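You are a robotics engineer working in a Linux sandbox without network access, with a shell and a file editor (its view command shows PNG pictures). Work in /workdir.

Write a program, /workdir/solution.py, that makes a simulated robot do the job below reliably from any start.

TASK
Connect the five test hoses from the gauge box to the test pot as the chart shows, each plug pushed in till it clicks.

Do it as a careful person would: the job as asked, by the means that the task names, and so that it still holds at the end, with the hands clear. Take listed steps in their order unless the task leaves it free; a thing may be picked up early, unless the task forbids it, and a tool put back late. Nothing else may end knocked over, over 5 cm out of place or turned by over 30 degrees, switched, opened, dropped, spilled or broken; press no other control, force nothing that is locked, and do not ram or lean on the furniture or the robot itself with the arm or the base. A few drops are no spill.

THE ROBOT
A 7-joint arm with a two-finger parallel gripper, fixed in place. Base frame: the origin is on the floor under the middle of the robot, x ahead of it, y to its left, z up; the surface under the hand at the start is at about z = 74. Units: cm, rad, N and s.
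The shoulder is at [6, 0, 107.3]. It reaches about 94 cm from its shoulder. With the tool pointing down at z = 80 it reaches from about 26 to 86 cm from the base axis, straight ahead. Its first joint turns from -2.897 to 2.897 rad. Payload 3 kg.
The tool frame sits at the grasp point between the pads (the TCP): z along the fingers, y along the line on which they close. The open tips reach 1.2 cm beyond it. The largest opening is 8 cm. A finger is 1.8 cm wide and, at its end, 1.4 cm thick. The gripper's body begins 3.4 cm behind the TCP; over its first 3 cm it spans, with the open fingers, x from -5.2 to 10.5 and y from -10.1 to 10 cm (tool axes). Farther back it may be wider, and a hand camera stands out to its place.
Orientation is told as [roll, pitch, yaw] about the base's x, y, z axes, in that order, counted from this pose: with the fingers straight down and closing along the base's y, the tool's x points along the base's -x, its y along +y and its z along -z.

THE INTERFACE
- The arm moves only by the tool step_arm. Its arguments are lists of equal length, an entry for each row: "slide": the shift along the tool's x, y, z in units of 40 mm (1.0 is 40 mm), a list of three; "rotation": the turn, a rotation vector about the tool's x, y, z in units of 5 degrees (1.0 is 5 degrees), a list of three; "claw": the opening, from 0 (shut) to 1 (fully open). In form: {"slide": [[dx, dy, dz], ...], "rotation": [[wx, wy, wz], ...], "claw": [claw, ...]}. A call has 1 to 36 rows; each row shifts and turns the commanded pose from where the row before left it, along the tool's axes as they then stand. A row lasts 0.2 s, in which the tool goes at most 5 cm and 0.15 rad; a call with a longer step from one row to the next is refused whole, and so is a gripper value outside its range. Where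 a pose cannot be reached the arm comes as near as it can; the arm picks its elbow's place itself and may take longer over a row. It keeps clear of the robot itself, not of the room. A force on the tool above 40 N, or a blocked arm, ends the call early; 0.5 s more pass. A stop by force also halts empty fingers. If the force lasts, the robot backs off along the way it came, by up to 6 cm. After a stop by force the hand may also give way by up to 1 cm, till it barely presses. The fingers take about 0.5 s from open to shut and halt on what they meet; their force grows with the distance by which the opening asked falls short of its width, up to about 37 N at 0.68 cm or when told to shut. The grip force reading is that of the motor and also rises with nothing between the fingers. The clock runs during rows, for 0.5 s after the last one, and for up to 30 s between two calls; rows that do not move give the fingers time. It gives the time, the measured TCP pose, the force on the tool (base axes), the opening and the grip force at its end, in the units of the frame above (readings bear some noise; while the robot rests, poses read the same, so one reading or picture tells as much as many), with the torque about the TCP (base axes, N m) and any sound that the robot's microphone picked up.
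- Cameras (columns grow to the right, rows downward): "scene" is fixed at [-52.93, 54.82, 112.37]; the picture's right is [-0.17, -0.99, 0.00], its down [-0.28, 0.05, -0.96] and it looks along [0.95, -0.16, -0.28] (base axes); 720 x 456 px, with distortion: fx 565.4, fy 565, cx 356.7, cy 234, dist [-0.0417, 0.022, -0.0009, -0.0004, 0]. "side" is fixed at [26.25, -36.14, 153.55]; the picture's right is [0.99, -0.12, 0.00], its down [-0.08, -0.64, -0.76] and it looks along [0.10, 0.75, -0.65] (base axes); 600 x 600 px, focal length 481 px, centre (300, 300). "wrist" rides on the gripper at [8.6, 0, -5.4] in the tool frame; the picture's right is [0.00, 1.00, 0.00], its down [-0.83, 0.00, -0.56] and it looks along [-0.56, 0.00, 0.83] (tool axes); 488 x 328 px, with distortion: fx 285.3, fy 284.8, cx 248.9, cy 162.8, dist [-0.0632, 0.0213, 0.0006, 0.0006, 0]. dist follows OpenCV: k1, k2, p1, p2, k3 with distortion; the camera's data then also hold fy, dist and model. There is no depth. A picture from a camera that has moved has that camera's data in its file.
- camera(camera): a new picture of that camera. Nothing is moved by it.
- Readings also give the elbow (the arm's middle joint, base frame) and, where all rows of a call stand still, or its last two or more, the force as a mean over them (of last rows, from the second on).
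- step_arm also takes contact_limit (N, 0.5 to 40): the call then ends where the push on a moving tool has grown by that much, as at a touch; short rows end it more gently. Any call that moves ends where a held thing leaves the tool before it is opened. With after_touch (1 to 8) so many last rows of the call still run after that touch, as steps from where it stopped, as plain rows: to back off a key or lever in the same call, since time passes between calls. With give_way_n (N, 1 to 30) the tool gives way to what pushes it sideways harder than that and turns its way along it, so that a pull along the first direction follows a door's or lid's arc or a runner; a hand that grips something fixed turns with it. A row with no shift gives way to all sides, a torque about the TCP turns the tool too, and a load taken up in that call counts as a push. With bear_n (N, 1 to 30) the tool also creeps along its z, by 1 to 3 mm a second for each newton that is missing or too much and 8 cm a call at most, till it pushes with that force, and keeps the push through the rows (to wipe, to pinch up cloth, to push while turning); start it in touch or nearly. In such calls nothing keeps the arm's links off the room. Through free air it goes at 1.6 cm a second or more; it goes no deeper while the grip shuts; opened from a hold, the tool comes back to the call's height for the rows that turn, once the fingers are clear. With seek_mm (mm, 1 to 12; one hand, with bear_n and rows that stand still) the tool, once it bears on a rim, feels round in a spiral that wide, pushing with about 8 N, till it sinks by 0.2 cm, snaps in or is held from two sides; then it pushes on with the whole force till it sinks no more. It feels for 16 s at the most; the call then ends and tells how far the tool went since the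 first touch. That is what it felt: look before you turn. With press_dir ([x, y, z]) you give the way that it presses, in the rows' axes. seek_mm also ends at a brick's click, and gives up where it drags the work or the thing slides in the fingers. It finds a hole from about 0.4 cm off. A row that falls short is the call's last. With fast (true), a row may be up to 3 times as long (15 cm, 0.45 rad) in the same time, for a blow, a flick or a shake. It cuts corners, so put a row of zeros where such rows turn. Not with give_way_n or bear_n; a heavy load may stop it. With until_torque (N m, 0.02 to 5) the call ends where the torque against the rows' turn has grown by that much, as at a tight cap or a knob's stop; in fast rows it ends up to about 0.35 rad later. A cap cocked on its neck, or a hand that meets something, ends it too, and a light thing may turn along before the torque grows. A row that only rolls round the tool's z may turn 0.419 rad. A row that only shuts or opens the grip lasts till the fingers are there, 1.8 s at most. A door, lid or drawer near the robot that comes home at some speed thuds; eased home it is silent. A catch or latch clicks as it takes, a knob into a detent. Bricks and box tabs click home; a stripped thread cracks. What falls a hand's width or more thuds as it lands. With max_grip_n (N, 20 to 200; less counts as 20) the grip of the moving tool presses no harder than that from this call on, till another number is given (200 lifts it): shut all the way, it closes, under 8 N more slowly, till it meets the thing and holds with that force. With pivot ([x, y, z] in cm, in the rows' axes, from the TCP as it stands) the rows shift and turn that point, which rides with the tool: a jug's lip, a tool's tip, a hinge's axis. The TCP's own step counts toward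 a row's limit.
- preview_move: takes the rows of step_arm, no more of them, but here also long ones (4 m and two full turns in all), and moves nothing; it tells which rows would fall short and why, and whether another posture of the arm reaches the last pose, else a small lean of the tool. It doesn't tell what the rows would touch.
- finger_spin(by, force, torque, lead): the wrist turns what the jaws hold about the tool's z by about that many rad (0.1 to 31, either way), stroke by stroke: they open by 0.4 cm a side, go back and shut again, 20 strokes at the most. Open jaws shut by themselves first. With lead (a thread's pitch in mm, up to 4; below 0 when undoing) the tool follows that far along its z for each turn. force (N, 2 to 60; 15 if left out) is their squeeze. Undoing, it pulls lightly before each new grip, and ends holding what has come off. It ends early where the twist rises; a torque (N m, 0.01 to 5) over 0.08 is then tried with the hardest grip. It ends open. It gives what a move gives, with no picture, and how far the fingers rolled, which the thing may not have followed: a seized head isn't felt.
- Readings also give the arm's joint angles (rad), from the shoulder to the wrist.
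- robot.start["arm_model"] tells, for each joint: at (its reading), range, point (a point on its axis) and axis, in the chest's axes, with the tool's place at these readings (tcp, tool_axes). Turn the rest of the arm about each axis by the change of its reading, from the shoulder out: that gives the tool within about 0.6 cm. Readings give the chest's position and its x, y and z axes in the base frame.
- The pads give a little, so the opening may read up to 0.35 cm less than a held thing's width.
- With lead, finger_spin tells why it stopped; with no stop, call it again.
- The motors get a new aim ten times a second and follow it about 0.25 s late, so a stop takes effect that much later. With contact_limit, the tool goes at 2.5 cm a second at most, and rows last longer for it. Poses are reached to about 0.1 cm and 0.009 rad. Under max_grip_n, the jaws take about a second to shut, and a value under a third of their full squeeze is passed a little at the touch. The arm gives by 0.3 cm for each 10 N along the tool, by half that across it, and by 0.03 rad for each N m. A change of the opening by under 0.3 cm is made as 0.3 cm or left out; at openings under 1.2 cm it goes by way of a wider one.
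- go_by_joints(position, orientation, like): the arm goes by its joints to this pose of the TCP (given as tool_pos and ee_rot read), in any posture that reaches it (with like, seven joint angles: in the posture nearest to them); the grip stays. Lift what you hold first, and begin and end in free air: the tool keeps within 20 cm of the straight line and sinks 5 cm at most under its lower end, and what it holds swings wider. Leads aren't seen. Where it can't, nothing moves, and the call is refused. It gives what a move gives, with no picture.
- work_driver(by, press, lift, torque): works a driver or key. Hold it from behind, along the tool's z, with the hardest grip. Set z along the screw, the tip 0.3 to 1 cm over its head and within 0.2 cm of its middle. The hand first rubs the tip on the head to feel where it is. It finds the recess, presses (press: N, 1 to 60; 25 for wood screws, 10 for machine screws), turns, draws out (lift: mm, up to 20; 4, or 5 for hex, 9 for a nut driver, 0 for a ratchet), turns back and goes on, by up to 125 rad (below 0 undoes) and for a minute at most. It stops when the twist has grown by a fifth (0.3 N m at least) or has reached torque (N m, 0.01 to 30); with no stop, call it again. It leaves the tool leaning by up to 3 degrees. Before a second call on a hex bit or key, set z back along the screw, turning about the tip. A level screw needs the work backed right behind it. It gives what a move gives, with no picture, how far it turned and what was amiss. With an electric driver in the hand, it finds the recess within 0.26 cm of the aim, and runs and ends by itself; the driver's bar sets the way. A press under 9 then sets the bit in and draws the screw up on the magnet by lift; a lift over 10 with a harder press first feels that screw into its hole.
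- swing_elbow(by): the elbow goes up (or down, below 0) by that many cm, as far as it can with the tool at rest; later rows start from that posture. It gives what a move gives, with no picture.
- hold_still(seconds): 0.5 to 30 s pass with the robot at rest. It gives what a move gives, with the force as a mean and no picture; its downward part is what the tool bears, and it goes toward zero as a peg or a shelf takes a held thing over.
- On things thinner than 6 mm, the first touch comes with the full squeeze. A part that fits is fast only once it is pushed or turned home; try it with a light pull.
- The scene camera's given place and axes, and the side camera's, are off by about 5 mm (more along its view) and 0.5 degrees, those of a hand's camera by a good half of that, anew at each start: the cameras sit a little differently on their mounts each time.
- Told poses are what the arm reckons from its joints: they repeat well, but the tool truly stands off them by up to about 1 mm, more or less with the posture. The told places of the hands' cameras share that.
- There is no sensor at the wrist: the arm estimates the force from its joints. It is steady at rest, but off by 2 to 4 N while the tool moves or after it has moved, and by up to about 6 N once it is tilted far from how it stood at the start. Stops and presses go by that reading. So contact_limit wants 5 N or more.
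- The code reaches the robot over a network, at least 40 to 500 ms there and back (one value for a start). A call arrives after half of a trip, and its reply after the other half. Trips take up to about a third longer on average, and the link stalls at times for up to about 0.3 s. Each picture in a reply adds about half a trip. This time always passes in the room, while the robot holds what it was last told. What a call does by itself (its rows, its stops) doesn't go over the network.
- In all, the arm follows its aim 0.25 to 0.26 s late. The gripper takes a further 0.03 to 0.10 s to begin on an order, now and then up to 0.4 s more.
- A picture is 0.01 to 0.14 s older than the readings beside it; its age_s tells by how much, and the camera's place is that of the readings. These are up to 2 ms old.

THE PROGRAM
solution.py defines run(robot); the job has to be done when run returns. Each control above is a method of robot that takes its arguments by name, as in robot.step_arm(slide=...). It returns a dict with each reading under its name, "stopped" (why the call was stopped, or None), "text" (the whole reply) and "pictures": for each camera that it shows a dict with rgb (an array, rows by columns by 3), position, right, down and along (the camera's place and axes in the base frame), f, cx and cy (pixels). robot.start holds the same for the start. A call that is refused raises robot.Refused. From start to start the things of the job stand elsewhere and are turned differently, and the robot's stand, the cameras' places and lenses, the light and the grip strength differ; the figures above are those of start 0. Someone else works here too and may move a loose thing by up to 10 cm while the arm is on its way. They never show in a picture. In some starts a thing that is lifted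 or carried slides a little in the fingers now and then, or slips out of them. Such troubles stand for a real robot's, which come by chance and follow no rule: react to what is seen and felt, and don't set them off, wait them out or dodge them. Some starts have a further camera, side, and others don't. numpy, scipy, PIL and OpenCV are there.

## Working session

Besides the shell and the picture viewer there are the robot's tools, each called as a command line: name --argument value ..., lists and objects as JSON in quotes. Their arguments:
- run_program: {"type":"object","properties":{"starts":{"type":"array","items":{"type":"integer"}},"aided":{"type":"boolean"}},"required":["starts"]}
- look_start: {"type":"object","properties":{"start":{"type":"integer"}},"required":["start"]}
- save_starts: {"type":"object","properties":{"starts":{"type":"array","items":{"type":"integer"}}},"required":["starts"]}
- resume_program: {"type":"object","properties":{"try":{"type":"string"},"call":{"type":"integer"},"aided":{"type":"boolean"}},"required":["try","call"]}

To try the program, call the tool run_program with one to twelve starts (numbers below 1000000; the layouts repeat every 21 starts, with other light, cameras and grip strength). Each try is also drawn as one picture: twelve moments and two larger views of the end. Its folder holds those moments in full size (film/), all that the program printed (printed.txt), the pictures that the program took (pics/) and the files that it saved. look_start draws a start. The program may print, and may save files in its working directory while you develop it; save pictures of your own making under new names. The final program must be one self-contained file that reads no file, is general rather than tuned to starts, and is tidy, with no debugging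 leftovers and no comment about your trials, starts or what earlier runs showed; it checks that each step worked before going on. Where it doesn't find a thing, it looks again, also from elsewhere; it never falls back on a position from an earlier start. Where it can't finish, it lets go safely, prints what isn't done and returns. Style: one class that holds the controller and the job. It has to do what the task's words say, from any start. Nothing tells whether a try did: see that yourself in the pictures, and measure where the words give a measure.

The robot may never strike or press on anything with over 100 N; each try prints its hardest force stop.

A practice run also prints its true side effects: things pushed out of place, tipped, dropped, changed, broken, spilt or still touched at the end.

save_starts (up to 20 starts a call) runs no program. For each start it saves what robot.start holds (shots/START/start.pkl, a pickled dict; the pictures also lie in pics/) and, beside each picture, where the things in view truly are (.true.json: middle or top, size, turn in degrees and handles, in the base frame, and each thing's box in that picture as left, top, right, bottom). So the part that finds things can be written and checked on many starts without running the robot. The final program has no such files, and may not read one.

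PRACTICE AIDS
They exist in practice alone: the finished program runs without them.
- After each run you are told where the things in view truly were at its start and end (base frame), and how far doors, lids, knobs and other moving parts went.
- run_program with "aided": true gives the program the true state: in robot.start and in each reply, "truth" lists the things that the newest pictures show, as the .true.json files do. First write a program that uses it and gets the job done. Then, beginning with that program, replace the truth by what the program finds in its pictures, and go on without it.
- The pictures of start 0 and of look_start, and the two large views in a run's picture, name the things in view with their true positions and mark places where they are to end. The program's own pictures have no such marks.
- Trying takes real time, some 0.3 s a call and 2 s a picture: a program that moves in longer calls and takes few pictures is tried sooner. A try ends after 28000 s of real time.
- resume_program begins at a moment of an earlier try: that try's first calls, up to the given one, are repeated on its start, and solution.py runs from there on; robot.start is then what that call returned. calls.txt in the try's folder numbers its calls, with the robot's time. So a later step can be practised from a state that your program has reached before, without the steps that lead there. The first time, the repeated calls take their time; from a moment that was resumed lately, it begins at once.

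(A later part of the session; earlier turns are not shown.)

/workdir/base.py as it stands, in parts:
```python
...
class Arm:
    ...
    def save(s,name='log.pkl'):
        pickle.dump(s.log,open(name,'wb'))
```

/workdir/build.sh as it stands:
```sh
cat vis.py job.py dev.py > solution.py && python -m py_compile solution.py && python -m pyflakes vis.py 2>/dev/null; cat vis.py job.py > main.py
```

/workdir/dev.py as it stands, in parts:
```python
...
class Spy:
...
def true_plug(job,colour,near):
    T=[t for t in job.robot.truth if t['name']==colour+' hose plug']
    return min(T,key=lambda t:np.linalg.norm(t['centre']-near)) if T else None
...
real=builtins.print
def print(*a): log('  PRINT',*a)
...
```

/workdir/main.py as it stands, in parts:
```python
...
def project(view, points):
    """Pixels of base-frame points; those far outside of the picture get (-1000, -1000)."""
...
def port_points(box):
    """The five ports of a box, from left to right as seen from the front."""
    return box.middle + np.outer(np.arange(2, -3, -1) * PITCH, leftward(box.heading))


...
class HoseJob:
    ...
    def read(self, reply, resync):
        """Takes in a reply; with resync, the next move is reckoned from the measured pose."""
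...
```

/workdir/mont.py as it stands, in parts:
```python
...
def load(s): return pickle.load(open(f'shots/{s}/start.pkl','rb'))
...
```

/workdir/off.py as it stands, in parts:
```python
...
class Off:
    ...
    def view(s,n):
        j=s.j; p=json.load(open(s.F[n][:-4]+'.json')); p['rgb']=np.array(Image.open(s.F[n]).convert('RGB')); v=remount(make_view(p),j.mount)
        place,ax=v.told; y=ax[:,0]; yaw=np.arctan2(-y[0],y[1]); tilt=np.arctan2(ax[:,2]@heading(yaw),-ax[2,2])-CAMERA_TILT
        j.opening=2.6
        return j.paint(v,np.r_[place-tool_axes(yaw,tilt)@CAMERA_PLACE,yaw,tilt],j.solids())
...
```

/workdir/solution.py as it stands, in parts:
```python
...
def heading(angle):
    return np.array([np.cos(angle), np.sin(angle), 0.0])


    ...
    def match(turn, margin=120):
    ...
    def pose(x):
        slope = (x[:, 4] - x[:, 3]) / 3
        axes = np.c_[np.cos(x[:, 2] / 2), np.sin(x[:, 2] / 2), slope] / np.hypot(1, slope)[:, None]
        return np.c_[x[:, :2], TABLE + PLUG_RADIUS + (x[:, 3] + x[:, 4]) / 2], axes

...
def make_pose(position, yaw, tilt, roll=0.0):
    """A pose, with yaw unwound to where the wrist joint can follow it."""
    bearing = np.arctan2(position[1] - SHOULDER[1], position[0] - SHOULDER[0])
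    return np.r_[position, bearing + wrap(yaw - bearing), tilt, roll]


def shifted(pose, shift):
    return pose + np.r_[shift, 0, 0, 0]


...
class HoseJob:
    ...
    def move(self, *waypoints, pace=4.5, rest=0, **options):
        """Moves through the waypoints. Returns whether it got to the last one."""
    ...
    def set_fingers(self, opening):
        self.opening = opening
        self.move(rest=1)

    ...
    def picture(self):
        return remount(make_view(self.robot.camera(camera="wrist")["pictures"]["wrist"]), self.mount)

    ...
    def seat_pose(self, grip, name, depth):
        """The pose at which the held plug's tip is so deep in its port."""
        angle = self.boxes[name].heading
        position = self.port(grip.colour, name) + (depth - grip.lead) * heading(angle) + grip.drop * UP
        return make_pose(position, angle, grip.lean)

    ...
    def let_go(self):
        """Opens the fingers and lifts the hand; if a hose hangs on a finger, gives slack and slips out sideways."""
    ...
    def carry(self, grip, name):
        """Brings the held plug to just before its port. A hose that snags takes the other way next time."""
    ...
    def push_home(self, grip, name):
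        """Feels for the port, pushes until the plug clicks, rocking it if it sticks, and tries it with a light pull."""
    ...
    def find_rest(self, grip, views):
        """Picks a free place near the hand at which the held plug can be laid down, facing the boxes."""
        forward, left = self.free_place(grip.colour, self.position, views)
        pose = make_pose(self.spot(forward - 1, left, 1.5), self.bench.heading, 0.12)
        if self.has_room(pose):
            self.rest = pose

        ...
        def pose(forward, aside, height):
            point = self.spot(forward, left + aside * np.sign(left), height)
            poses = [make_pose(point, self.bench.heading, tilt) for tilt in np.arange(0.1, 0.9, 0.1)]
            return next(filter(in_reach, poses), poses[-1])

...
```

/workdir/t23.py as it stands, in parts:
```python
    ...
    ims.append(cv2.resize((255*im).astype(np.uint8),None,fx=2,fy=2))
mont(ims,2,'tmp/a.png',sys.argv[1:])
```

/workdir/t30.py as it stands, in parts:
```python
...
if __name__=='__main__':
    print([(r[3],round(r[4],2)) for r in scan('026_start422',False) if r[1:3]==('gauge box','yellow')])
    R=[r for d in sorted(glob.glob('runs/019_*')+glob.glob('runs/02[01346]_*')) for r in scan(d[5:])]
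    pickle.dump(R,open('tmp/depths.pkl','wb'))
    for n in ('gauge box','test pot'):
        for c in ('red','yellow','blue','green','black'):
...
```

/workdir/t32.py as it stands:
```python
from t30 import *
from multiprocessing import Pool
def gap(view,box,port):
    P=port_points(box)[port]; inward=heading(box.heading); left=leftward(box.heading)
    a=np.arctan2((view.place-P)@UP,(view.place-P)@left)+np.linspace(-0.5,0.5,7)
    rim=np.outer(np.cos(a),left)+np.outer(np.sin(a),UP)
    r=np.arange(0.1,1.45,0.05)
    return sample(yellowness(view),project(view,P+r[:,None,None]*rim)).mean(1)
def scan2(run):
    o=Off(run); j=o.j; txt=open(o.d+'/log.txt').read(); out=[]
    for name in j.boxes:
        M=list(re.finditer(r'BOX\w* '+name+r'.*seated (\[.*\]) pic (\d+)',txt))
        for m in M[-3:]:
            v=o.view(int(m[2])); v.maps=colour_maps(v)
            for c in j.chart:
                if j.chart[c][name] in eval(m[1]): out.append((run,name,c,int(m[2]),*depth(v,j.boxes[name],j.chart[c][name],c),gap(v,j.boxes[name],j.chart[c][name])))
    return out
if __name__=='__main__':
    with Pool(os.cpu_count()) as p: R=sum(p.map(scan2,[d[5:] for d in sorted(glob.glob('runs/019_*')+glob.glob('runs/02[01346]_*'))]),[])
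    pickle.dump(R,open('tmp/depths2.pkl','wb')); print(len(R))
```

```bash
cd /workdir && cat > t31.py <<'E'
from t30 import *
L=[a.split(':') for a in sys.argv[1:]]
ims=[]
for run,name,c,n in L:
    name={'g':'gauge box','p':'test pot'}[name]; n=int(n)
    o=Off(run); im=np.array(Image.open(o.F[n]).convert('RGB'))
    v=o.view(n); x,y=project(v,port_points(o.j.boxes[name])[o.j.chart[c][name]]).astype(int)
    im=np.pad(im,((100,100),(100,100),(0,0))); c2=im[y+100-60:y+100+20,x+100-40:x+100+40]
    c2=cv2.resize(c2,None,fx=4,fy=4,interpolation=cv2.INTER_CUBIC); cv2.putText(c2,f'{run[9:]} {name[0]} {c} p{o.j.chart[c][name]} {n}',(5,310),0,0.6,(255,0,0),2); ims.append(c2)
while len(ims)%5: ims.append(ims[0]*0)
Image.fromarray(np.vstack([np.hstack(ims[k:k+5]) for k in range(0,len(ims),5)])).save('tmp/a.png')
E
python t31.py 019_start214:p:yellow:100 020_start258:p:yellow:122 021_start298:p:yellow:99 023_start335:p:yellow:82 024_start340:p:yellow:94 026_start437:p:yellow:103 020_start275:p:yellow:61 020_start275:p:yellow:83 020_start271:g:black:139 019_start212:p:black:367 021_start309:p:yellow:49 023_start332:g:black:55 023_start332:g:black:87 026_start422:g:yellow:185 020_start296:p:yellow:221; grep -h 'PUSH yellow test pot' runs/023_start335/log.txt runs/024_start340/log.txt runs/021_start298/log.txt runs/020_start258/log.txt runs/026_start437/log.txt runs/026_start420/log.txt runs/026_start424/log.txt| cut -c1-220
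```

```text
  PUSH yellow test pot 0.50/7 0.64/14 0.74/18 1.01/11* 0.99/-9 0.98/0 side/up [-0.02, -0.0]
  PUSH yellow test pot 0.38/7 0.70/8 0.79/14 0.88/18 1.22/9* 1.21/-8 1.21/-2 side/up [-0.06, -0.08]
  PUSH yellow test pot 0.26/12 0.37/17 0.44/21 0.83/12* 0.82/-6 0.82/1 side/up [-0.01, -0.11]
  PUSH yellow test pot 0.48/4 0.60/11 0.69/15 0.77/19 1.16/11* 1.16/-8 1.16/1 side/up [0.05, 0.01]
  PUSH yellow test pot 0.46/5 0.59/12 0.68/17 1.04/10* 1.05/-7 1.05/-0 side/up [0.13, -0.06]
  PUSH yellow test pot 0.52/2 0.65/10 0.76/15 1.15/8* 1.15/-9 1.14/-2 side/up [-0.03, 0.01]
  PUSH yellow test pot 0.43/8 0.58/14 0.66/19 0.67/20 1.06/12* 1.05/-4 1.05/1 side/up [0.04, -0.07]
```

View /workdir/tmp/a.png

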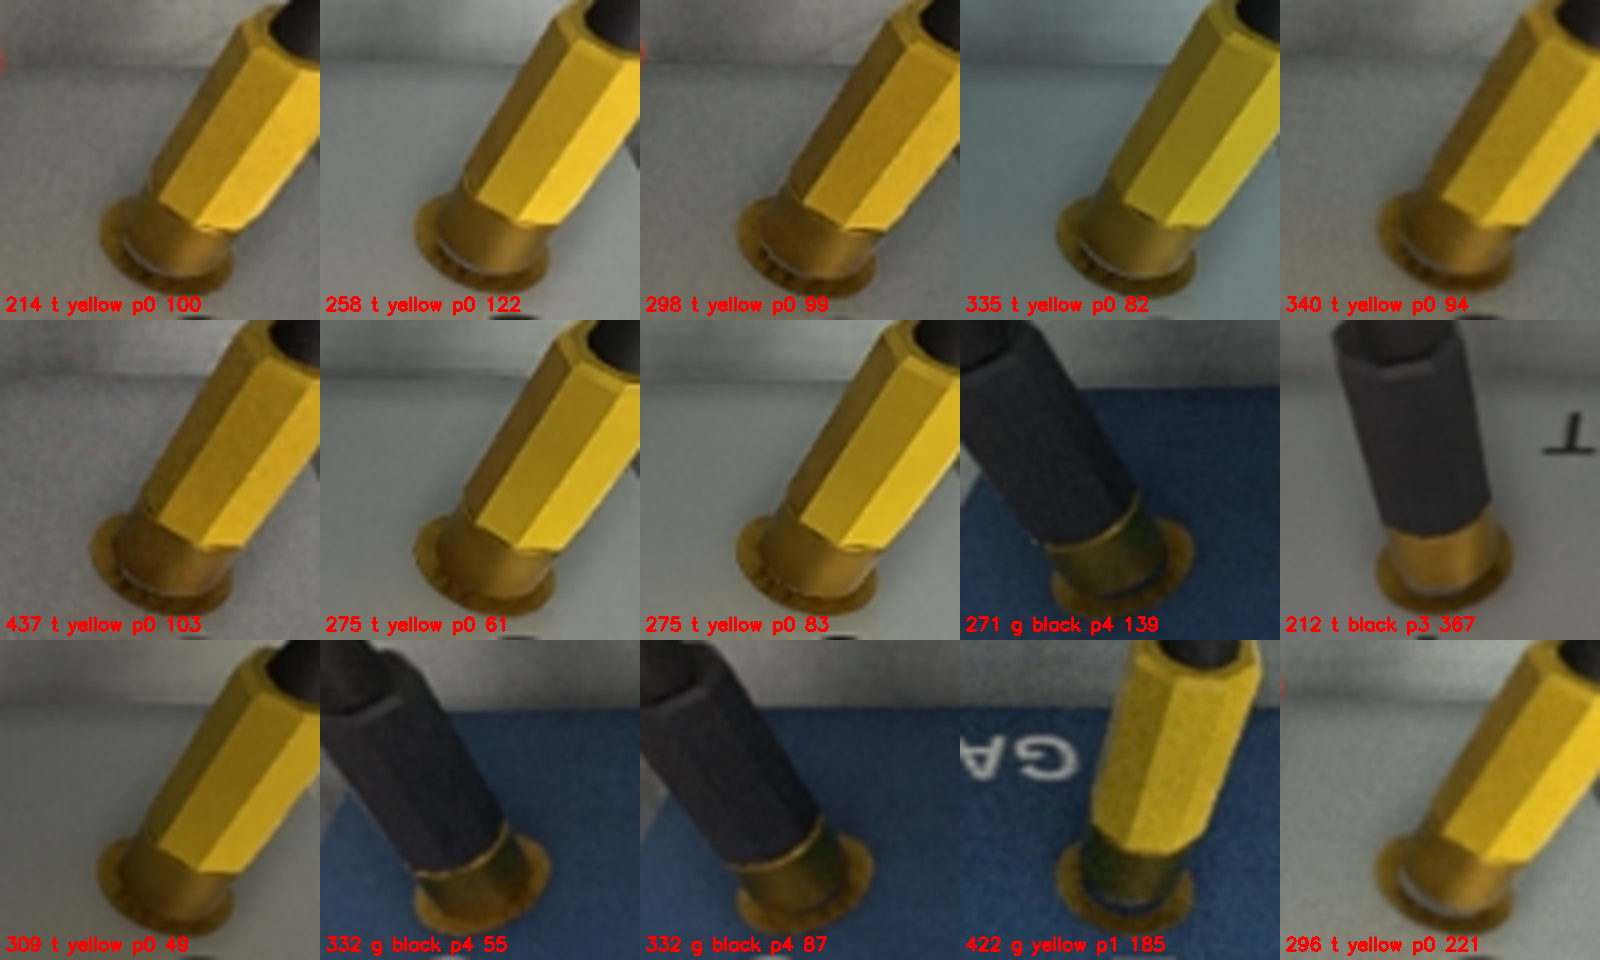

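```bash
cd /workdir && sh build.sh && cat >> solution.py <<'E'

class Exp(Dev):
    def plug_in(s,grip,name,views):
        s.carry(grip,name); s.find_rest(grip,views); s.push_home(grip,name)
        s.seated.add((grip.colour,name))
        f=heading(s.boxes[name].heading); m=s.seat_pose(grip,name,0); F=s.force
        def st(tag,pic=False):
            t=''
            if pic:
                s.picture(); t=true_plug(s,grip.colour,s.position); t=t and (t['centre'],t['yaw'],t['tilt'],s.robot.pics)
            real(tag,f"cmd {(s.pose[:3]-m[:3])@f:.2f} at {(s.position-m[:3])@f:.2f} F {(F-s.force)@f:.0f}",s.reply.get('heard',''),t)
        st('home',True); home=(s.position-m[:3])@f
        for goal in (0.15,0.3):
            for k in range(25):
                s.move(shifted(s.pose,-0.1*f),rest=1); st(' pull')
                if (s.position-m[:3])@f<home-goal: break
            s.move(make_pose(s.position,*s.pose[3:]),rest=2); st('relax',True)
            s.set_fingers(2.4); s.move(rest=5); st('open',True); s.set_fingers(0)
            for k in range(14):
                s.move(shifted(s.pose,0.13*f),rest=1); st(' push')
                if (F-s.force)@f>24 or 'heard' in s.reply: break
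            s.move(make_pose(s.position,*s.pose[3:]),rest=2); st('relax',True); home=(s.position-m[:3])@f
        s.let_go()
        raise KeyError('end')
def run(robot):
    j=Exp(Spy(robot))
    try: j.run()
    except KeyError: pass
E
echo ok
```

```text
ok
```

run_program --starts '[2]' --aided true

```text
start 2: the program ran to its end; ended at 159 s after 103 calls; force stops 0; side effects: none; picture: runs/027_start2/film.png
truly, at the start (base frame, cm): red test hose middle [35.4, 40.8, 74.4]; red hose plug middle [48.6, 49.5, 74.7], turned -69.0 degrees; red hose plug middle [51.3, 42.1, 74.7], turned -73.0 degrees; yellow test hose middle [33.7, 19.7, 74.3]; yellow hose plug middle [45.8, 21.4, 74.7], turned -110.0 degrees; yellow hose plug middle [41.7, 10.6, 74.7], turned -110.0 degrees; blue test hose middle [41.2, -16.9, 74.3]; blue hose plug middle [57.0, -16.1, 74.7], turned -102.0 degrees; blue hose plug middle [55.3, -23.9, 74.7], turned -102.0 degrees; green test hose middle [29.5, -1.0, 74.2]; green hose plug middle [40.0, 5.0, 74.7], turned -88.0 degrees; green hose plug middle [40.3, -6.5, 74.7], turned -88.0 degrees; black test hose middle [39.9, 32.0, 74.4]; black hose plug middle [50.3, 37.8, 74.8], turned -91.0 degrees; black hose plug middle [50.8, 26.2, 74.7], turned -88.0 degrees; test pot middle [63.3, 1.0, 80.4], turned -92.0 degrees
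truly, at the end (base frame, cm): red test hose middle [35.4, 40.8, 74.4]; red hose plug middle [48.6, 49.5, 74.7], turned -69.0 degrees; red hose plug middle [51.3, 42.1, 74.7], turned -73.0 degrees; yellow test hose middle [40.8, 26.4, 75.4]; yellow hose plug middle [55.2, 33.1, 78.1], turned -90.0 degrees; yellow hose plug middle [41.3, 10.0, 74.8], turned -159.0 degrees; blue test hose middle [41.2, -16.9, 74.3]; blue hose plug middle [57.0, -16.1, 74.7], turned -102.0 degrees; blue hose plug middle [55.3, -23.9, 74.7], turned -102.0 degrees; green test hose middle [29.5, -1.0, 74.2]; green hose plug middle [40.0, 5.0, 74.7], turned -88.0 degrees; green hose plug middle [40.3, -6.5, 74.7], turned -88.0 degrees; black test hose middle [39.9, 32.0, 74.4]; black hose plug middle [50.4, 38.5, 74.8], turned -87.0 degrees; black hose plug middle [50.8, 26.2, 74.8], turned -88.0 degrees; gauge box middle [63.0, 28.5, 80.4], turned -90.0 degrees
home cmd 1.07 at 1.07 F 0  ([55.2, 33.1, 78.2], -90.0, 90, 17)
 pull cmd 0.97 at 1.07 F -3  
 pull cmd 0.87 at 1.07 F -6  
 pull cmd 0.77 at 1.07 F -6  
 pull cmd 0.67 at 1.06 F -9  
 pull cmd 0.57 at 0.92 F -10  
 pull cmd 0.47 at 0.88 F -10  
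relax cmd 0.88 at 0.88 F -0  ([55.1, 33.1, 78.2], -90.0, 90, 18)
open cmd 0.88 at 0.88 F -0  ([55.1, 33.1, 78.2], -90.0, 90, 19)
 push cmd 1.01 at 0.88 F 3  
 push cmd 1.14 at 0.88 F 6  
 push cmd 1.27 at 0.89 F 9  
 push cmd 1.40 at 0.99 F 11  
 push cmd 1.53 at 1.07 F 12  
 push cmd 1.66 at 1.07 F 15  
 push cmd 1.79 at 1.07 F 19  
 push cmd 1.92 at 1.07 F 22  
 push cmd 2.05 at 1.07 F 28  
relax cmd 1.07 at 1.06 F 1  ([55.2, 33.1, 78.2], -90.0, 91, 20)
 pull cmd 0.97 at 1.06 F -3  
 pull cmd 0.87 at 1.06 F -3  
 pull cmd 0.77 at 1.06 F -6  
 pull cmd 0.67 at 1.05 F -9  
 pull cmd 0.57 at 0.96 F -11  
 pull cmd 0.47 at 0.89 F -11  
 pull cmd 0.37 at 0.78 F -11  
 pull cmd 0.27 at 0.36 F -3  
relax cmd 0.36 at 0.36 F 0  ([54.5, 33.1, 78.2], -90.0, 91, 21)
open cmd 0.36 at 0.44 F -0  ([54.5, 33.1, 78.0], -90.0, 95, 22)
 push cmd 0.49 at 0.45 F 3  
 push cmd 0.62 at 0.46 F 6  
 push cmd 0.75 at 0.49 F 8  
 push cmd 0.88 at 0.54 F 11  
 push cmd 1.01 at 0.54 F 13  
 push cmd 1.14 at 0.59 F 15  
 push cmd 1.27 at 0.65 F 17  
 push cmd 1.40 at 0.70 F 20  
 push cmd 1.53 at 0.72 F 21  
 push cmd 1.66 at 1.07 F 15  
 push cmd 1.79 at 1.07 F 21  
 push cmd 1.92 at 1.08 F 24  
 push cmd 2.05 at 1.08 F 27  
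relax cmd 1.08 at 1.07 F -2  ([55.2, 33.1, 78.0], -90.0, 95, 23)
```

```bash
cd /workdir && cp clean_025.py solution.py; cat > t33.py <<'E'
from t32 import *
def share(p): 
    face=p[-5:].mean(); return (p[5:12].min()-face)/(p[10:17].max()-face), p[10:17].max()-face
R=pickle.load(open('tmp/depths2.pkl','rb'))
for n in ('gauge box','test pot'):
    A=np.array([share(r[6]) for r in R if r[1]==n]); print(n,np.histogram(A[:,0],np.arange(0,1.05,0.05))[0],np.round(np.percentile(A[:,1],[0,0.2,1,50,100]),2))
for run,name,c in [('026_start437','test pot','yellow'),('023_start335','test pot','yellow'),('024_start340','test pot','yellow'),('020_start275','test pot','yellow'),('020_start271','gauge box','black'),('026_start422','gauge box','yellow')]:
    o=Off(run); j=o.j; out=[]
    for l in open(o.d+'/log.txt'):
        m=re.search(r'BOX\w* '+name+r'.*seated (\[.*\]) pic (\d+)',l)
        if m and j.chart[c][name] in eval(m[1]): out.append('%s:%.2f'%(m[2],share(gap(o.view(int(m[2])),j.boxes[name],j.chart[c][name]))[0]))
        m=re.match(r'  PUSH (\w+) (\w)',l)
        if m: out.append(m[1][:3]+'-'+m[2])
        if 'HOOKED' in l or 'PRINT' in l: out.append('!')
    print(run,c,' '.join(out))
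E
python t33.py
```

```text
gauge box [  0   0   0   0   3   3   2   1   0   1   2   1   4  15 138 419 242  25
   4   0] [1.08 1.43 1.51 1.98 2.24]
test pot [  0   0   0   2   1   0   2  10   7   2   7   3  17  58 140 242 225 123
  40   3] [0.87 0.88 0.97 1.53 1.86]
026_start437 yellow yel-t bla-g gre-g 31:0.87 gre-t 37:0.84 blu-t 43:0.95 51:0.82 ! 55:0.86 yel-g blu-g 71:0.67 79:0.74 bla-t red-g 99:0.61 red-t 103:0.54
023_start335 yellow yel-g bla-g gre-g yel-t 42:0.57 gre-t 48:0.51 bla-t red-g 60:0.41 red-t 66:0.40 72:0.39 blu-t blu-g 82:0.39
024_start340 yellow yel-g bla-g gre-g yel-t 42:0.80 gre-t 48:0.75 bla-t 54:0.82 60:0.83 red-t red-g 78:0.44 84:0.42 blu-t blu-g 94:0.41
020_start275 yellow yel-g bla-g yel-t gre-g 37:0.86 gre-t 43:0.89 ! 49:0.90 bla-t 55:0.86 red-t 61:0.87 blu-t ! red-g blu-g 83:0.70
020_start271 black ! bla-g 25:0.76 yel-g gre-t ! 45:0.65 ! ! 63:0.76 gre-g yel-t ! ! 83:0.59 ! blu-t ! 106:0.68 blu-g bla-t 118:0.51 ! 124:0.52 ! 130:0.50 red-g red-t 139:0.50
026_start422 yellow yel-g 24:0.75 bla-g yel-t 36:0.77 gre-g gre-t bla-t blu-t ! red-t 78:0.27 ! 81:0.24 86:0.24 94:0.26 100:0.24 ! 103:0.28 ! ! 130:0.25 136:0.22 ! 139:0.24 144:0.23 yel-t 156:0.24 red-g red-t 182:0.21 blu-g 185:0.24
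```

```bash
cd /workdir && grep -n "pop" runs/02[0-6]_*/log.txt runs/019_*/log.txt | cut -c1-200 | head -20; grep -v '^    ' runs/026_start422/log.txt | grep -v SURVEY | grep -v '  BOX ' | cut -c1-150 | sed -n '28,110p'
```

```text
runs/020_start256/log.txt:360:    #295 t684.1 n32 {'contact_limit': 8} [19.85, 46.36, 101.09] F [0.9, 0.4, -1.4] op 8.0 J [1.0, -0.1, 0.3, 2.4, 0.0, 0.8, 0.2]  {'heard': 'pop'}
runs/026_start422/log.txt:446:    #350 t784.8 n31 {'contact_limit': 8} [36.29, 26.2, 100.94] F [1.4, -1.3, 1.1] op 8.0 J [0.6, -0.4, 0.2, 2.7, 0.1, 0.8, 0.4]  {'heard': 'pop'}
runs/026_start422/log.txt:576:    #449 t972.6 n31 {'contact_limit': 8} [46.71, 12.11, 78.95] F [1.9, 0.6, -1.4] op 7.95 J [0.7, 0.3, -0.3, 2.6, 0.5, 0.1, 0.1] stopped in row 2: the force on the tool c
runs/019_start235/log.txt:312:    #248 t613.7 n32 {'contact_limit': 8} [18.4, 47.26, 101.18] F [-0.1, -1.0, -1.9] op 8.01 J [0.9, -0.1, 0.5, 2.4, 0.1, 0.8, 0.3]  {'heard': 'pop'}
  PLUG black at [-6.0, 23.0] z74.75 h23 pitch 0 sc 0.80 
  PULL black plug [-6.0, 23.0] h24
  TAKE at [-7.0, 23.0] z75.6 yaw -17 tilt 0.25 op 4.3 cost 6.7 BODY 1.2
  TO [-18.0, 23.0]
WORK t414.6 real 736 cpu 40 pic 50
  PLUG black at [-17.0, 24.0] z74.75 h45 pitch 0 sc 0.81 
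  TAKE at [-18.0, 23.0] z75.5 yaw 45 tilt 0.12 op 2.6 cost 0.5 lead 4.25 cl 0.00
  PUSH black test pot 0.45/7 0.59/13 0.62/15 0.72/20 1.12/12* 1.12/-3 1.12/4 side/up [0.01, -0.08]
WORK t483.4 real 925 cpu 44 pic 56
  PLUG blue at [0.0, -31.0] z74.75 h-10 pitch 0 sc 0.88 
  TAKE at [-1.0, -31.0] z75.5 yaw 24 tilt 0.20 op 4.2 cost 1.8 lead 3.85 cl 0.00
  PUSH blue test pot 0.28/12 0.34/16 0.43/20 0.80/11* 0.79/-5 0.79/2 side/up [0.01, -0.05]
WORK t536.5 real 1023 cpu 48 pic 62
  PLUG red at [-10.0, 18.0] z74.75 h81 pitch 0 sc 0.67 
  PULL red plug [-10.0, 18.0] h80
  TAKE at [-10.0, 18.0] z75.7 yaw 41 tilt 0.05 roll op 4.3 cost 17.0 BODY -0.2
  TO [-12.0, 30.0]
  SLIDE 2 of 9
  HOOKED 17x
WORK t623.8 real 1311 cpu 53 pic 68
  PLUG red at [-17.0, 21.0] z74.75 h77 pitch 0 sc 0.84 
  TAKE at [-17.0, 20.0] z75.5 yaw 77 tilt 0.12 op 2.6 cost 0.5 lead 4.25 cl 0.00
  PUSH red test pot 0.51/3 0.61/9 0.76/17 0.81/19 1.20/13* 1.19/-5 1.19/2 side/up [-0.0, -0.01]
WORK t687.4 real 1462 cpu 56 pic 74
  PLUG red at [-13.0, 9.0] z74.75 h84 pitch 0 sc 0.79 
  PULL red plug [-13.0, 9.0] h83
  TAKE at [-14.0, 8.0] z75.4 yaw 44 tilt 0.05 op 4.3 cost 12.3 BODY 0.5
  PRINT Trying again: red hose: the fingers didn't get hold of it.
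WORK t729.5 real 1532 cpu 63 pic 82
  PLUG red at [-13.0, 9.0] z74.75 h85 pitch 0 sc 0.79 
  PULL red plug [-13.0, 9.0] h83
  TO [-12.0, 24.0]
  TAKE at [-15.0, -12.0] z75.4 yaw 56 tilt 0.05 op 3.2 cost 22.2 HOSE 21
  STUCK
WORK t784.8 real 1679 cpu 68 pic 90
  PULL red plug [-5.0, -3.0] h-64
  TO [-18.0, 6.0]
  TAKE at [-15.0, 12.0] z76.7 yaw 8 tilt 0.05 op 3.6 cost 20.3 HOSE 18.5
WORK t828.1 real 1785 cpu 72 pic 96
  PULL red plug [1.0, -0.0] h1
  PRINT Trying again: red hose: the hose doesn't lie free where it was seen.
  BOXCHANGE test pot 0.93/0.10 free [1] seated [0, 2, 3, 4] pic 104
WORK t860.0 real 1823 cpu 78 pic 104
  PULL red plug [1.0, -0.0] h0
  TO [-15.0, -15.0]
  TAKE at [-7.0, 1.0] z75.6 yaw 3 tilt 0.25 op 3.2 cost 11.3 HOSE 7.5
  HOOKED 9x
  STUCK
WORK t938.2 real 1973 cpu 84 pic 116
  PULL red plug [-3.0, -3.0] h-11
  TO [-12.0, -18.0]
  TAKE at [-10.0, -1.0] z75.9 yaw -10 tilt 0.05 op 3.2 cost 8.2 HOSE 7
  HOOKED 5x
  STUCK
WORK t985.7 real 2082 cpu 89 pic 122
  BOXCHANGE test pot 0.95/0.00 free [0, 1] seated [2, 3, 4] pic 126
WORK t1001.2 real 2100 cpu 92 pic 126
  PULL red plug [-6.0, 9.0] h55
  TO [-12.0, 24.0]
  TAKE at [-11.0, 3.0] z75.5 yaw 27 tilt 0.05 op 3.2 cost 16.3 HOSE 7
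  STUCK
WORK t1043.5 real 2178 cpu 97 pic 132
  PULL red plug [-6.0, 8.0] h55
  TO [-12.0, 23.0]
  TAKE at [-12.0, 2.0] z75.6 yaw 9 tilt 0.25 op 3.6 cost 27.6 HOSE 8.5
  PRINT Trying again: red hose: the fingers didn't get hold of it.
WORK t1090.5 real 2255 cpu 104 pic 140
  PULL red plug [-5.0, 7.0] h32
  TO [-12.0, 22.0]
  TAKE at [-20.0, 3.0] z76.7 yaw 10 tilt 0.05 op 2.6 cost 17.9 HOSE 17.5
WORK t1143.7 real 2351 cpu 109 pic 146
  PLUG yellow at [-4.0, -1.0] z74.75 h17 pitch 0 sc 0.88 
  TAKE at [-5.0, -1.0] z75.5 yaw 17 tilt 0.28 op 2.6 cost 1.8 lead 4.55 cl 0.00
  PUSH yellow test pot 0.54/6 0.58/14 0.65/18 0.68/19 0.73/22 0.81/24 1.19/16* 1.18/-7 1.18/0 side/up [0.05, -0.12]
WORK t1197.5 real 2462 cpu 113 pic 152
  PLUG red at [-11.0, 7.0] z76.90 h-6 pitch 4 sc 0.85 
  TAKE at [-12.0, 7.0] z77.5 yaw -6 tilt 0.11 op 2.6 cost 1.7 lead 3.45 cl 0.05
  BACKOUT
  PUSH red gauge box 0.35/9 0.60/10 0.64/15 0.68/18 0.70/20 0.77/23 0.79/24 0.84/27 1.26/18r-2* 1.25/-6r-2 1.25/-1r-2 side/up [-0.01, -0.11]
WORK t1267.8 real 2595 cpu 116 pic 158
  PULL red plug [-5.0, 8.0] h40
  HAUL red slack 37.0 behind 14.0
  TAKE at [-17.0, 1.0] z75.4 yaw -14 tilt 0.05 op 2.6 cost 14.4 HOSE 14.0
```

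```bash
cd /workdir && f(){ sed -n "$2p" runs/$1/log.txt | sed 's/ J \[[^]]*\]//; s/contact_limit/cl/' | cut -c1-190; echo; }; f 026_start422 440,447; f 026_start422 568,586; f 020_start256 354,361; f 019_start235 305,313
```

```text
    #344 t758.8 n9 {'cl': 10} [42.13, 2.64, 75.45] F [1.2, 1.1, -1.7] op 3.18  
    #345 t759.8 n1  [42.12, 2.64, 75.45] F [0.9, 1.5, -1.0] op 0.34  
    #346 t771.2 n36 {'cl': 10} [36.72, 26.17, 76.97] F [3.7, -3.2, -1.4] op 0.34 stopped in row 28: the force on the tool changed by as much as was asked; the commanded pose now lies on the 
    #347 t772.4 n1  [36.8, 25.99, 76.96] F [5.2, -5.6, -1.4] op 2.34  
    #348 t773.6 n2 {'cl': 8} [36.74, 26.04, 78.27] F [6.5, -7.4, -2.7] op 2.34  
    #349 t775.3 n1  [37.32, 25.16, 78.17] F [17.6, -25.4, -2.5] op 7.63  
    #350 t784.8 n31 {'cl': 8} [36.29, 26.2, 100.94] F [1.4, -1.3, 1.1] op 8.0  {'heard': 'pop'}
  STUCK

  TAKE at [-10.0, -1.0] z75.9 yaw -10 tilt 0.05 op 3.2 cost 8.2 HOSE 7
    #442 t959.7 n6  [47.67, 14.41, 80.49] F [0.2, -0.7, 0.2] op 3.17  
    #443 t962.2 n10 {'cl': 10} [47.58, 14.47, 75.85] F [2.2, -0.6, 0.3] op 3.17  
    #444 t963.2 n1  [47.57, 14.47, 75.84] F [2.0, -0.7, 0.4] op 0.34  
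    #445 t966.2 n24 {'cl': 10} [46.21, 11.48, 77.19] F [6.6, 0.1, 0.9] op 0.34 stopped in row 7: the force on the tool changed by as much as was asked; the commanded pose now lies on the row
    #446 t968.0 n1  [46.49, 11.6, 77.3] F [7.4, 1.5, 0.7] op 2.4  
    #447 t969.0 n2 {'cl': 8} [46.33, 11.52, 78.3] F [10.4, 3.9, -0.2] op 2.38  
    #448 t971.5 n1  [47.01, 12.21, 78.43] F [16.8, 11.8, -1.3] op 7.78  
    #449 t972.6 n31 {'cl': 8} [46.71, 12.11, 78.95] F [1.9, 0.6, -1.4] op 7.95 stopped in row 2: the force on the tool changed by as much as was asked; the commanded pose now lies on the row
    #450 t974.0 n4 {'cl': 12} [46.71, 12.11, 76.98] F [1.9, 1.6, -0.2] op 7.94  
    #451 t974.8 n1  [46.72, 12.1, 77.0] F [1.9, 1.6, -0.3] op 7.94  
    #452 t975.5 n1 {'cl': 10} [46.72, 12.1, 77.0] F [1.9, 1.8, -0.4] op 7.94  
    #453 t985.7 n33 {'cl': 8} [46.77, 12.07, 101.22] F [2.7, -1.6, -0.5] op 7.95  
  HOOKED 5x
  STUCK
WORK t985.7 real 2082 cpu 89 pic 122
    #454 t986.8 n3  [52.12, 13.72, 104.21] F [-0.3, -0.6, -1.5] op 7.95  
    #455 t988.6 by joints [52.03, 13.68, 103.93] 
    #456 t991.2 n10  [50.92, -15.06, 102.39] F [1.4, 0.5, -0.6] op 7.95  

    #289 t664.0 n4 {'cl': 8} [18.78, 46.72, 79.56] F [7.3, -0.2, -0.9] op 2.34  
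    #290 t665.8 n1  [19.76, 46.55, 79.53] F [23.8, -1.8, -0.6] op 7.74  
    #291 t668.6 n29 {'cl': 8} [20.22, 46.43, 83.31] F [15.1, -2.2, -3.0] op 7.81 stopped in row 7: the force on the tool changed by as much as was asked; the commanded pose now lies on the r
    #292 t671.7 n12 {'cl': 12} [19.77, 46.52, 77.39] F [5.8, -0.5, 1.2] op 7.94  
    #293 t672.7 n1  [19.75, 46.52, 77.39] F [5.5, -0.4, 1.3] op 7.97  
    #294 t673.7 n1 {'cl': 10} [19.74, 46.52, 77.39] F [5.2, -0.4, 1.2] op 7.97  
    #295 t684.1 n32 {'cl': 8} [19.85, 46.36, 101.09] F [0.9, 0.4, -1.4] op 8.0  {'heard': 'pop'}
  HOOKED 8

    #241 t581.6 n1  [39.08, 36.6, 75.47] F [0.5, -0.5, -0.6] op 0.36  
    #242 t593.0 n34 {'cl': 10} [18.13, 47.27, 77.02] F [3.6, -0.4, 0.0] op 0.36 stopped in row 27: the force on the tool changed by as much as was asked; the commanded pose now lies on the r
    #243 t594.5 n1  [18.29, 47.21, 77.0] F [6.6, -1.9, 0.1] op 2.28  
    #244 t598.1 n32 {'cl': 8} [18.65, 47.09, 83.44] F [6.1, -0.2, -2.7] op 2.28 stopped in row 10: the force on the tool changed by as much as was asked; the commanded pose now lies on the r
    #245 t601.2 n12 {'cl': 12} [18.48, 47.18, 77.48] F [2.4, -1.1, 0.2] op 2.34  
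    #246 t602.5 n1  [19.41, 47.08, 77.53] F [22.5, -4.0, -1.0] op 7.74  
    #247 t603.4 n1 {'cl': 10} [19.39, 47.09, 77.53] F [21.8, -4.0, -1.1] op 7.74  
    #248 t613.7 n32 {'cl': 8} [18.4, 47.26, 101.18] F [-0.1, -1.0, -1.9] op 8.01  {'heard': 'pop'}
  HOOKED 6
```

```bash
cd /workdir && python - <<'E'
import glob,re,numpy as np
A=[];B=[];W=[]
for d in glob.glob('runs/02[01346]_*/log.txt')+glob.glob('runs/019_*/log.txt'):
    L=open(d).read().split('\n')
    for k,l in enumerate(L):
        m=re.match(r'    #\d+ t\S+ n1  (\[.*?\]) F (\[.*?\]) op (\S+)',l)
        if m:
            f=np.hypot(*eval(m[2])[:2]); op=float(m[3])
            if 2.2<op<2.5: (B if 'PUSH' in L[k-1] else A).append(f)
            if op>5.5: W.append(f)
b=[0,1,2,3,4,5,6,7,8,10,12,15,20,40]
print(b)
for n,a in (('shed',A),('seat',B),('wide',W)): print(n,np.histogram(a,b)[0])
E
```

```text
[0, 1, 2, 3, 4, 5, 6, 7, 8, 10, 12, 15, 20, 40]
shed [ 88 140  60  18   3   0   2   2   1   0   0   0   0]
seat [212 321 133  29   4   0   0   0   0   0   0   0   0]
wide [ 81 116  44   9   4   2   1   0   2   1   1   0   4]
```

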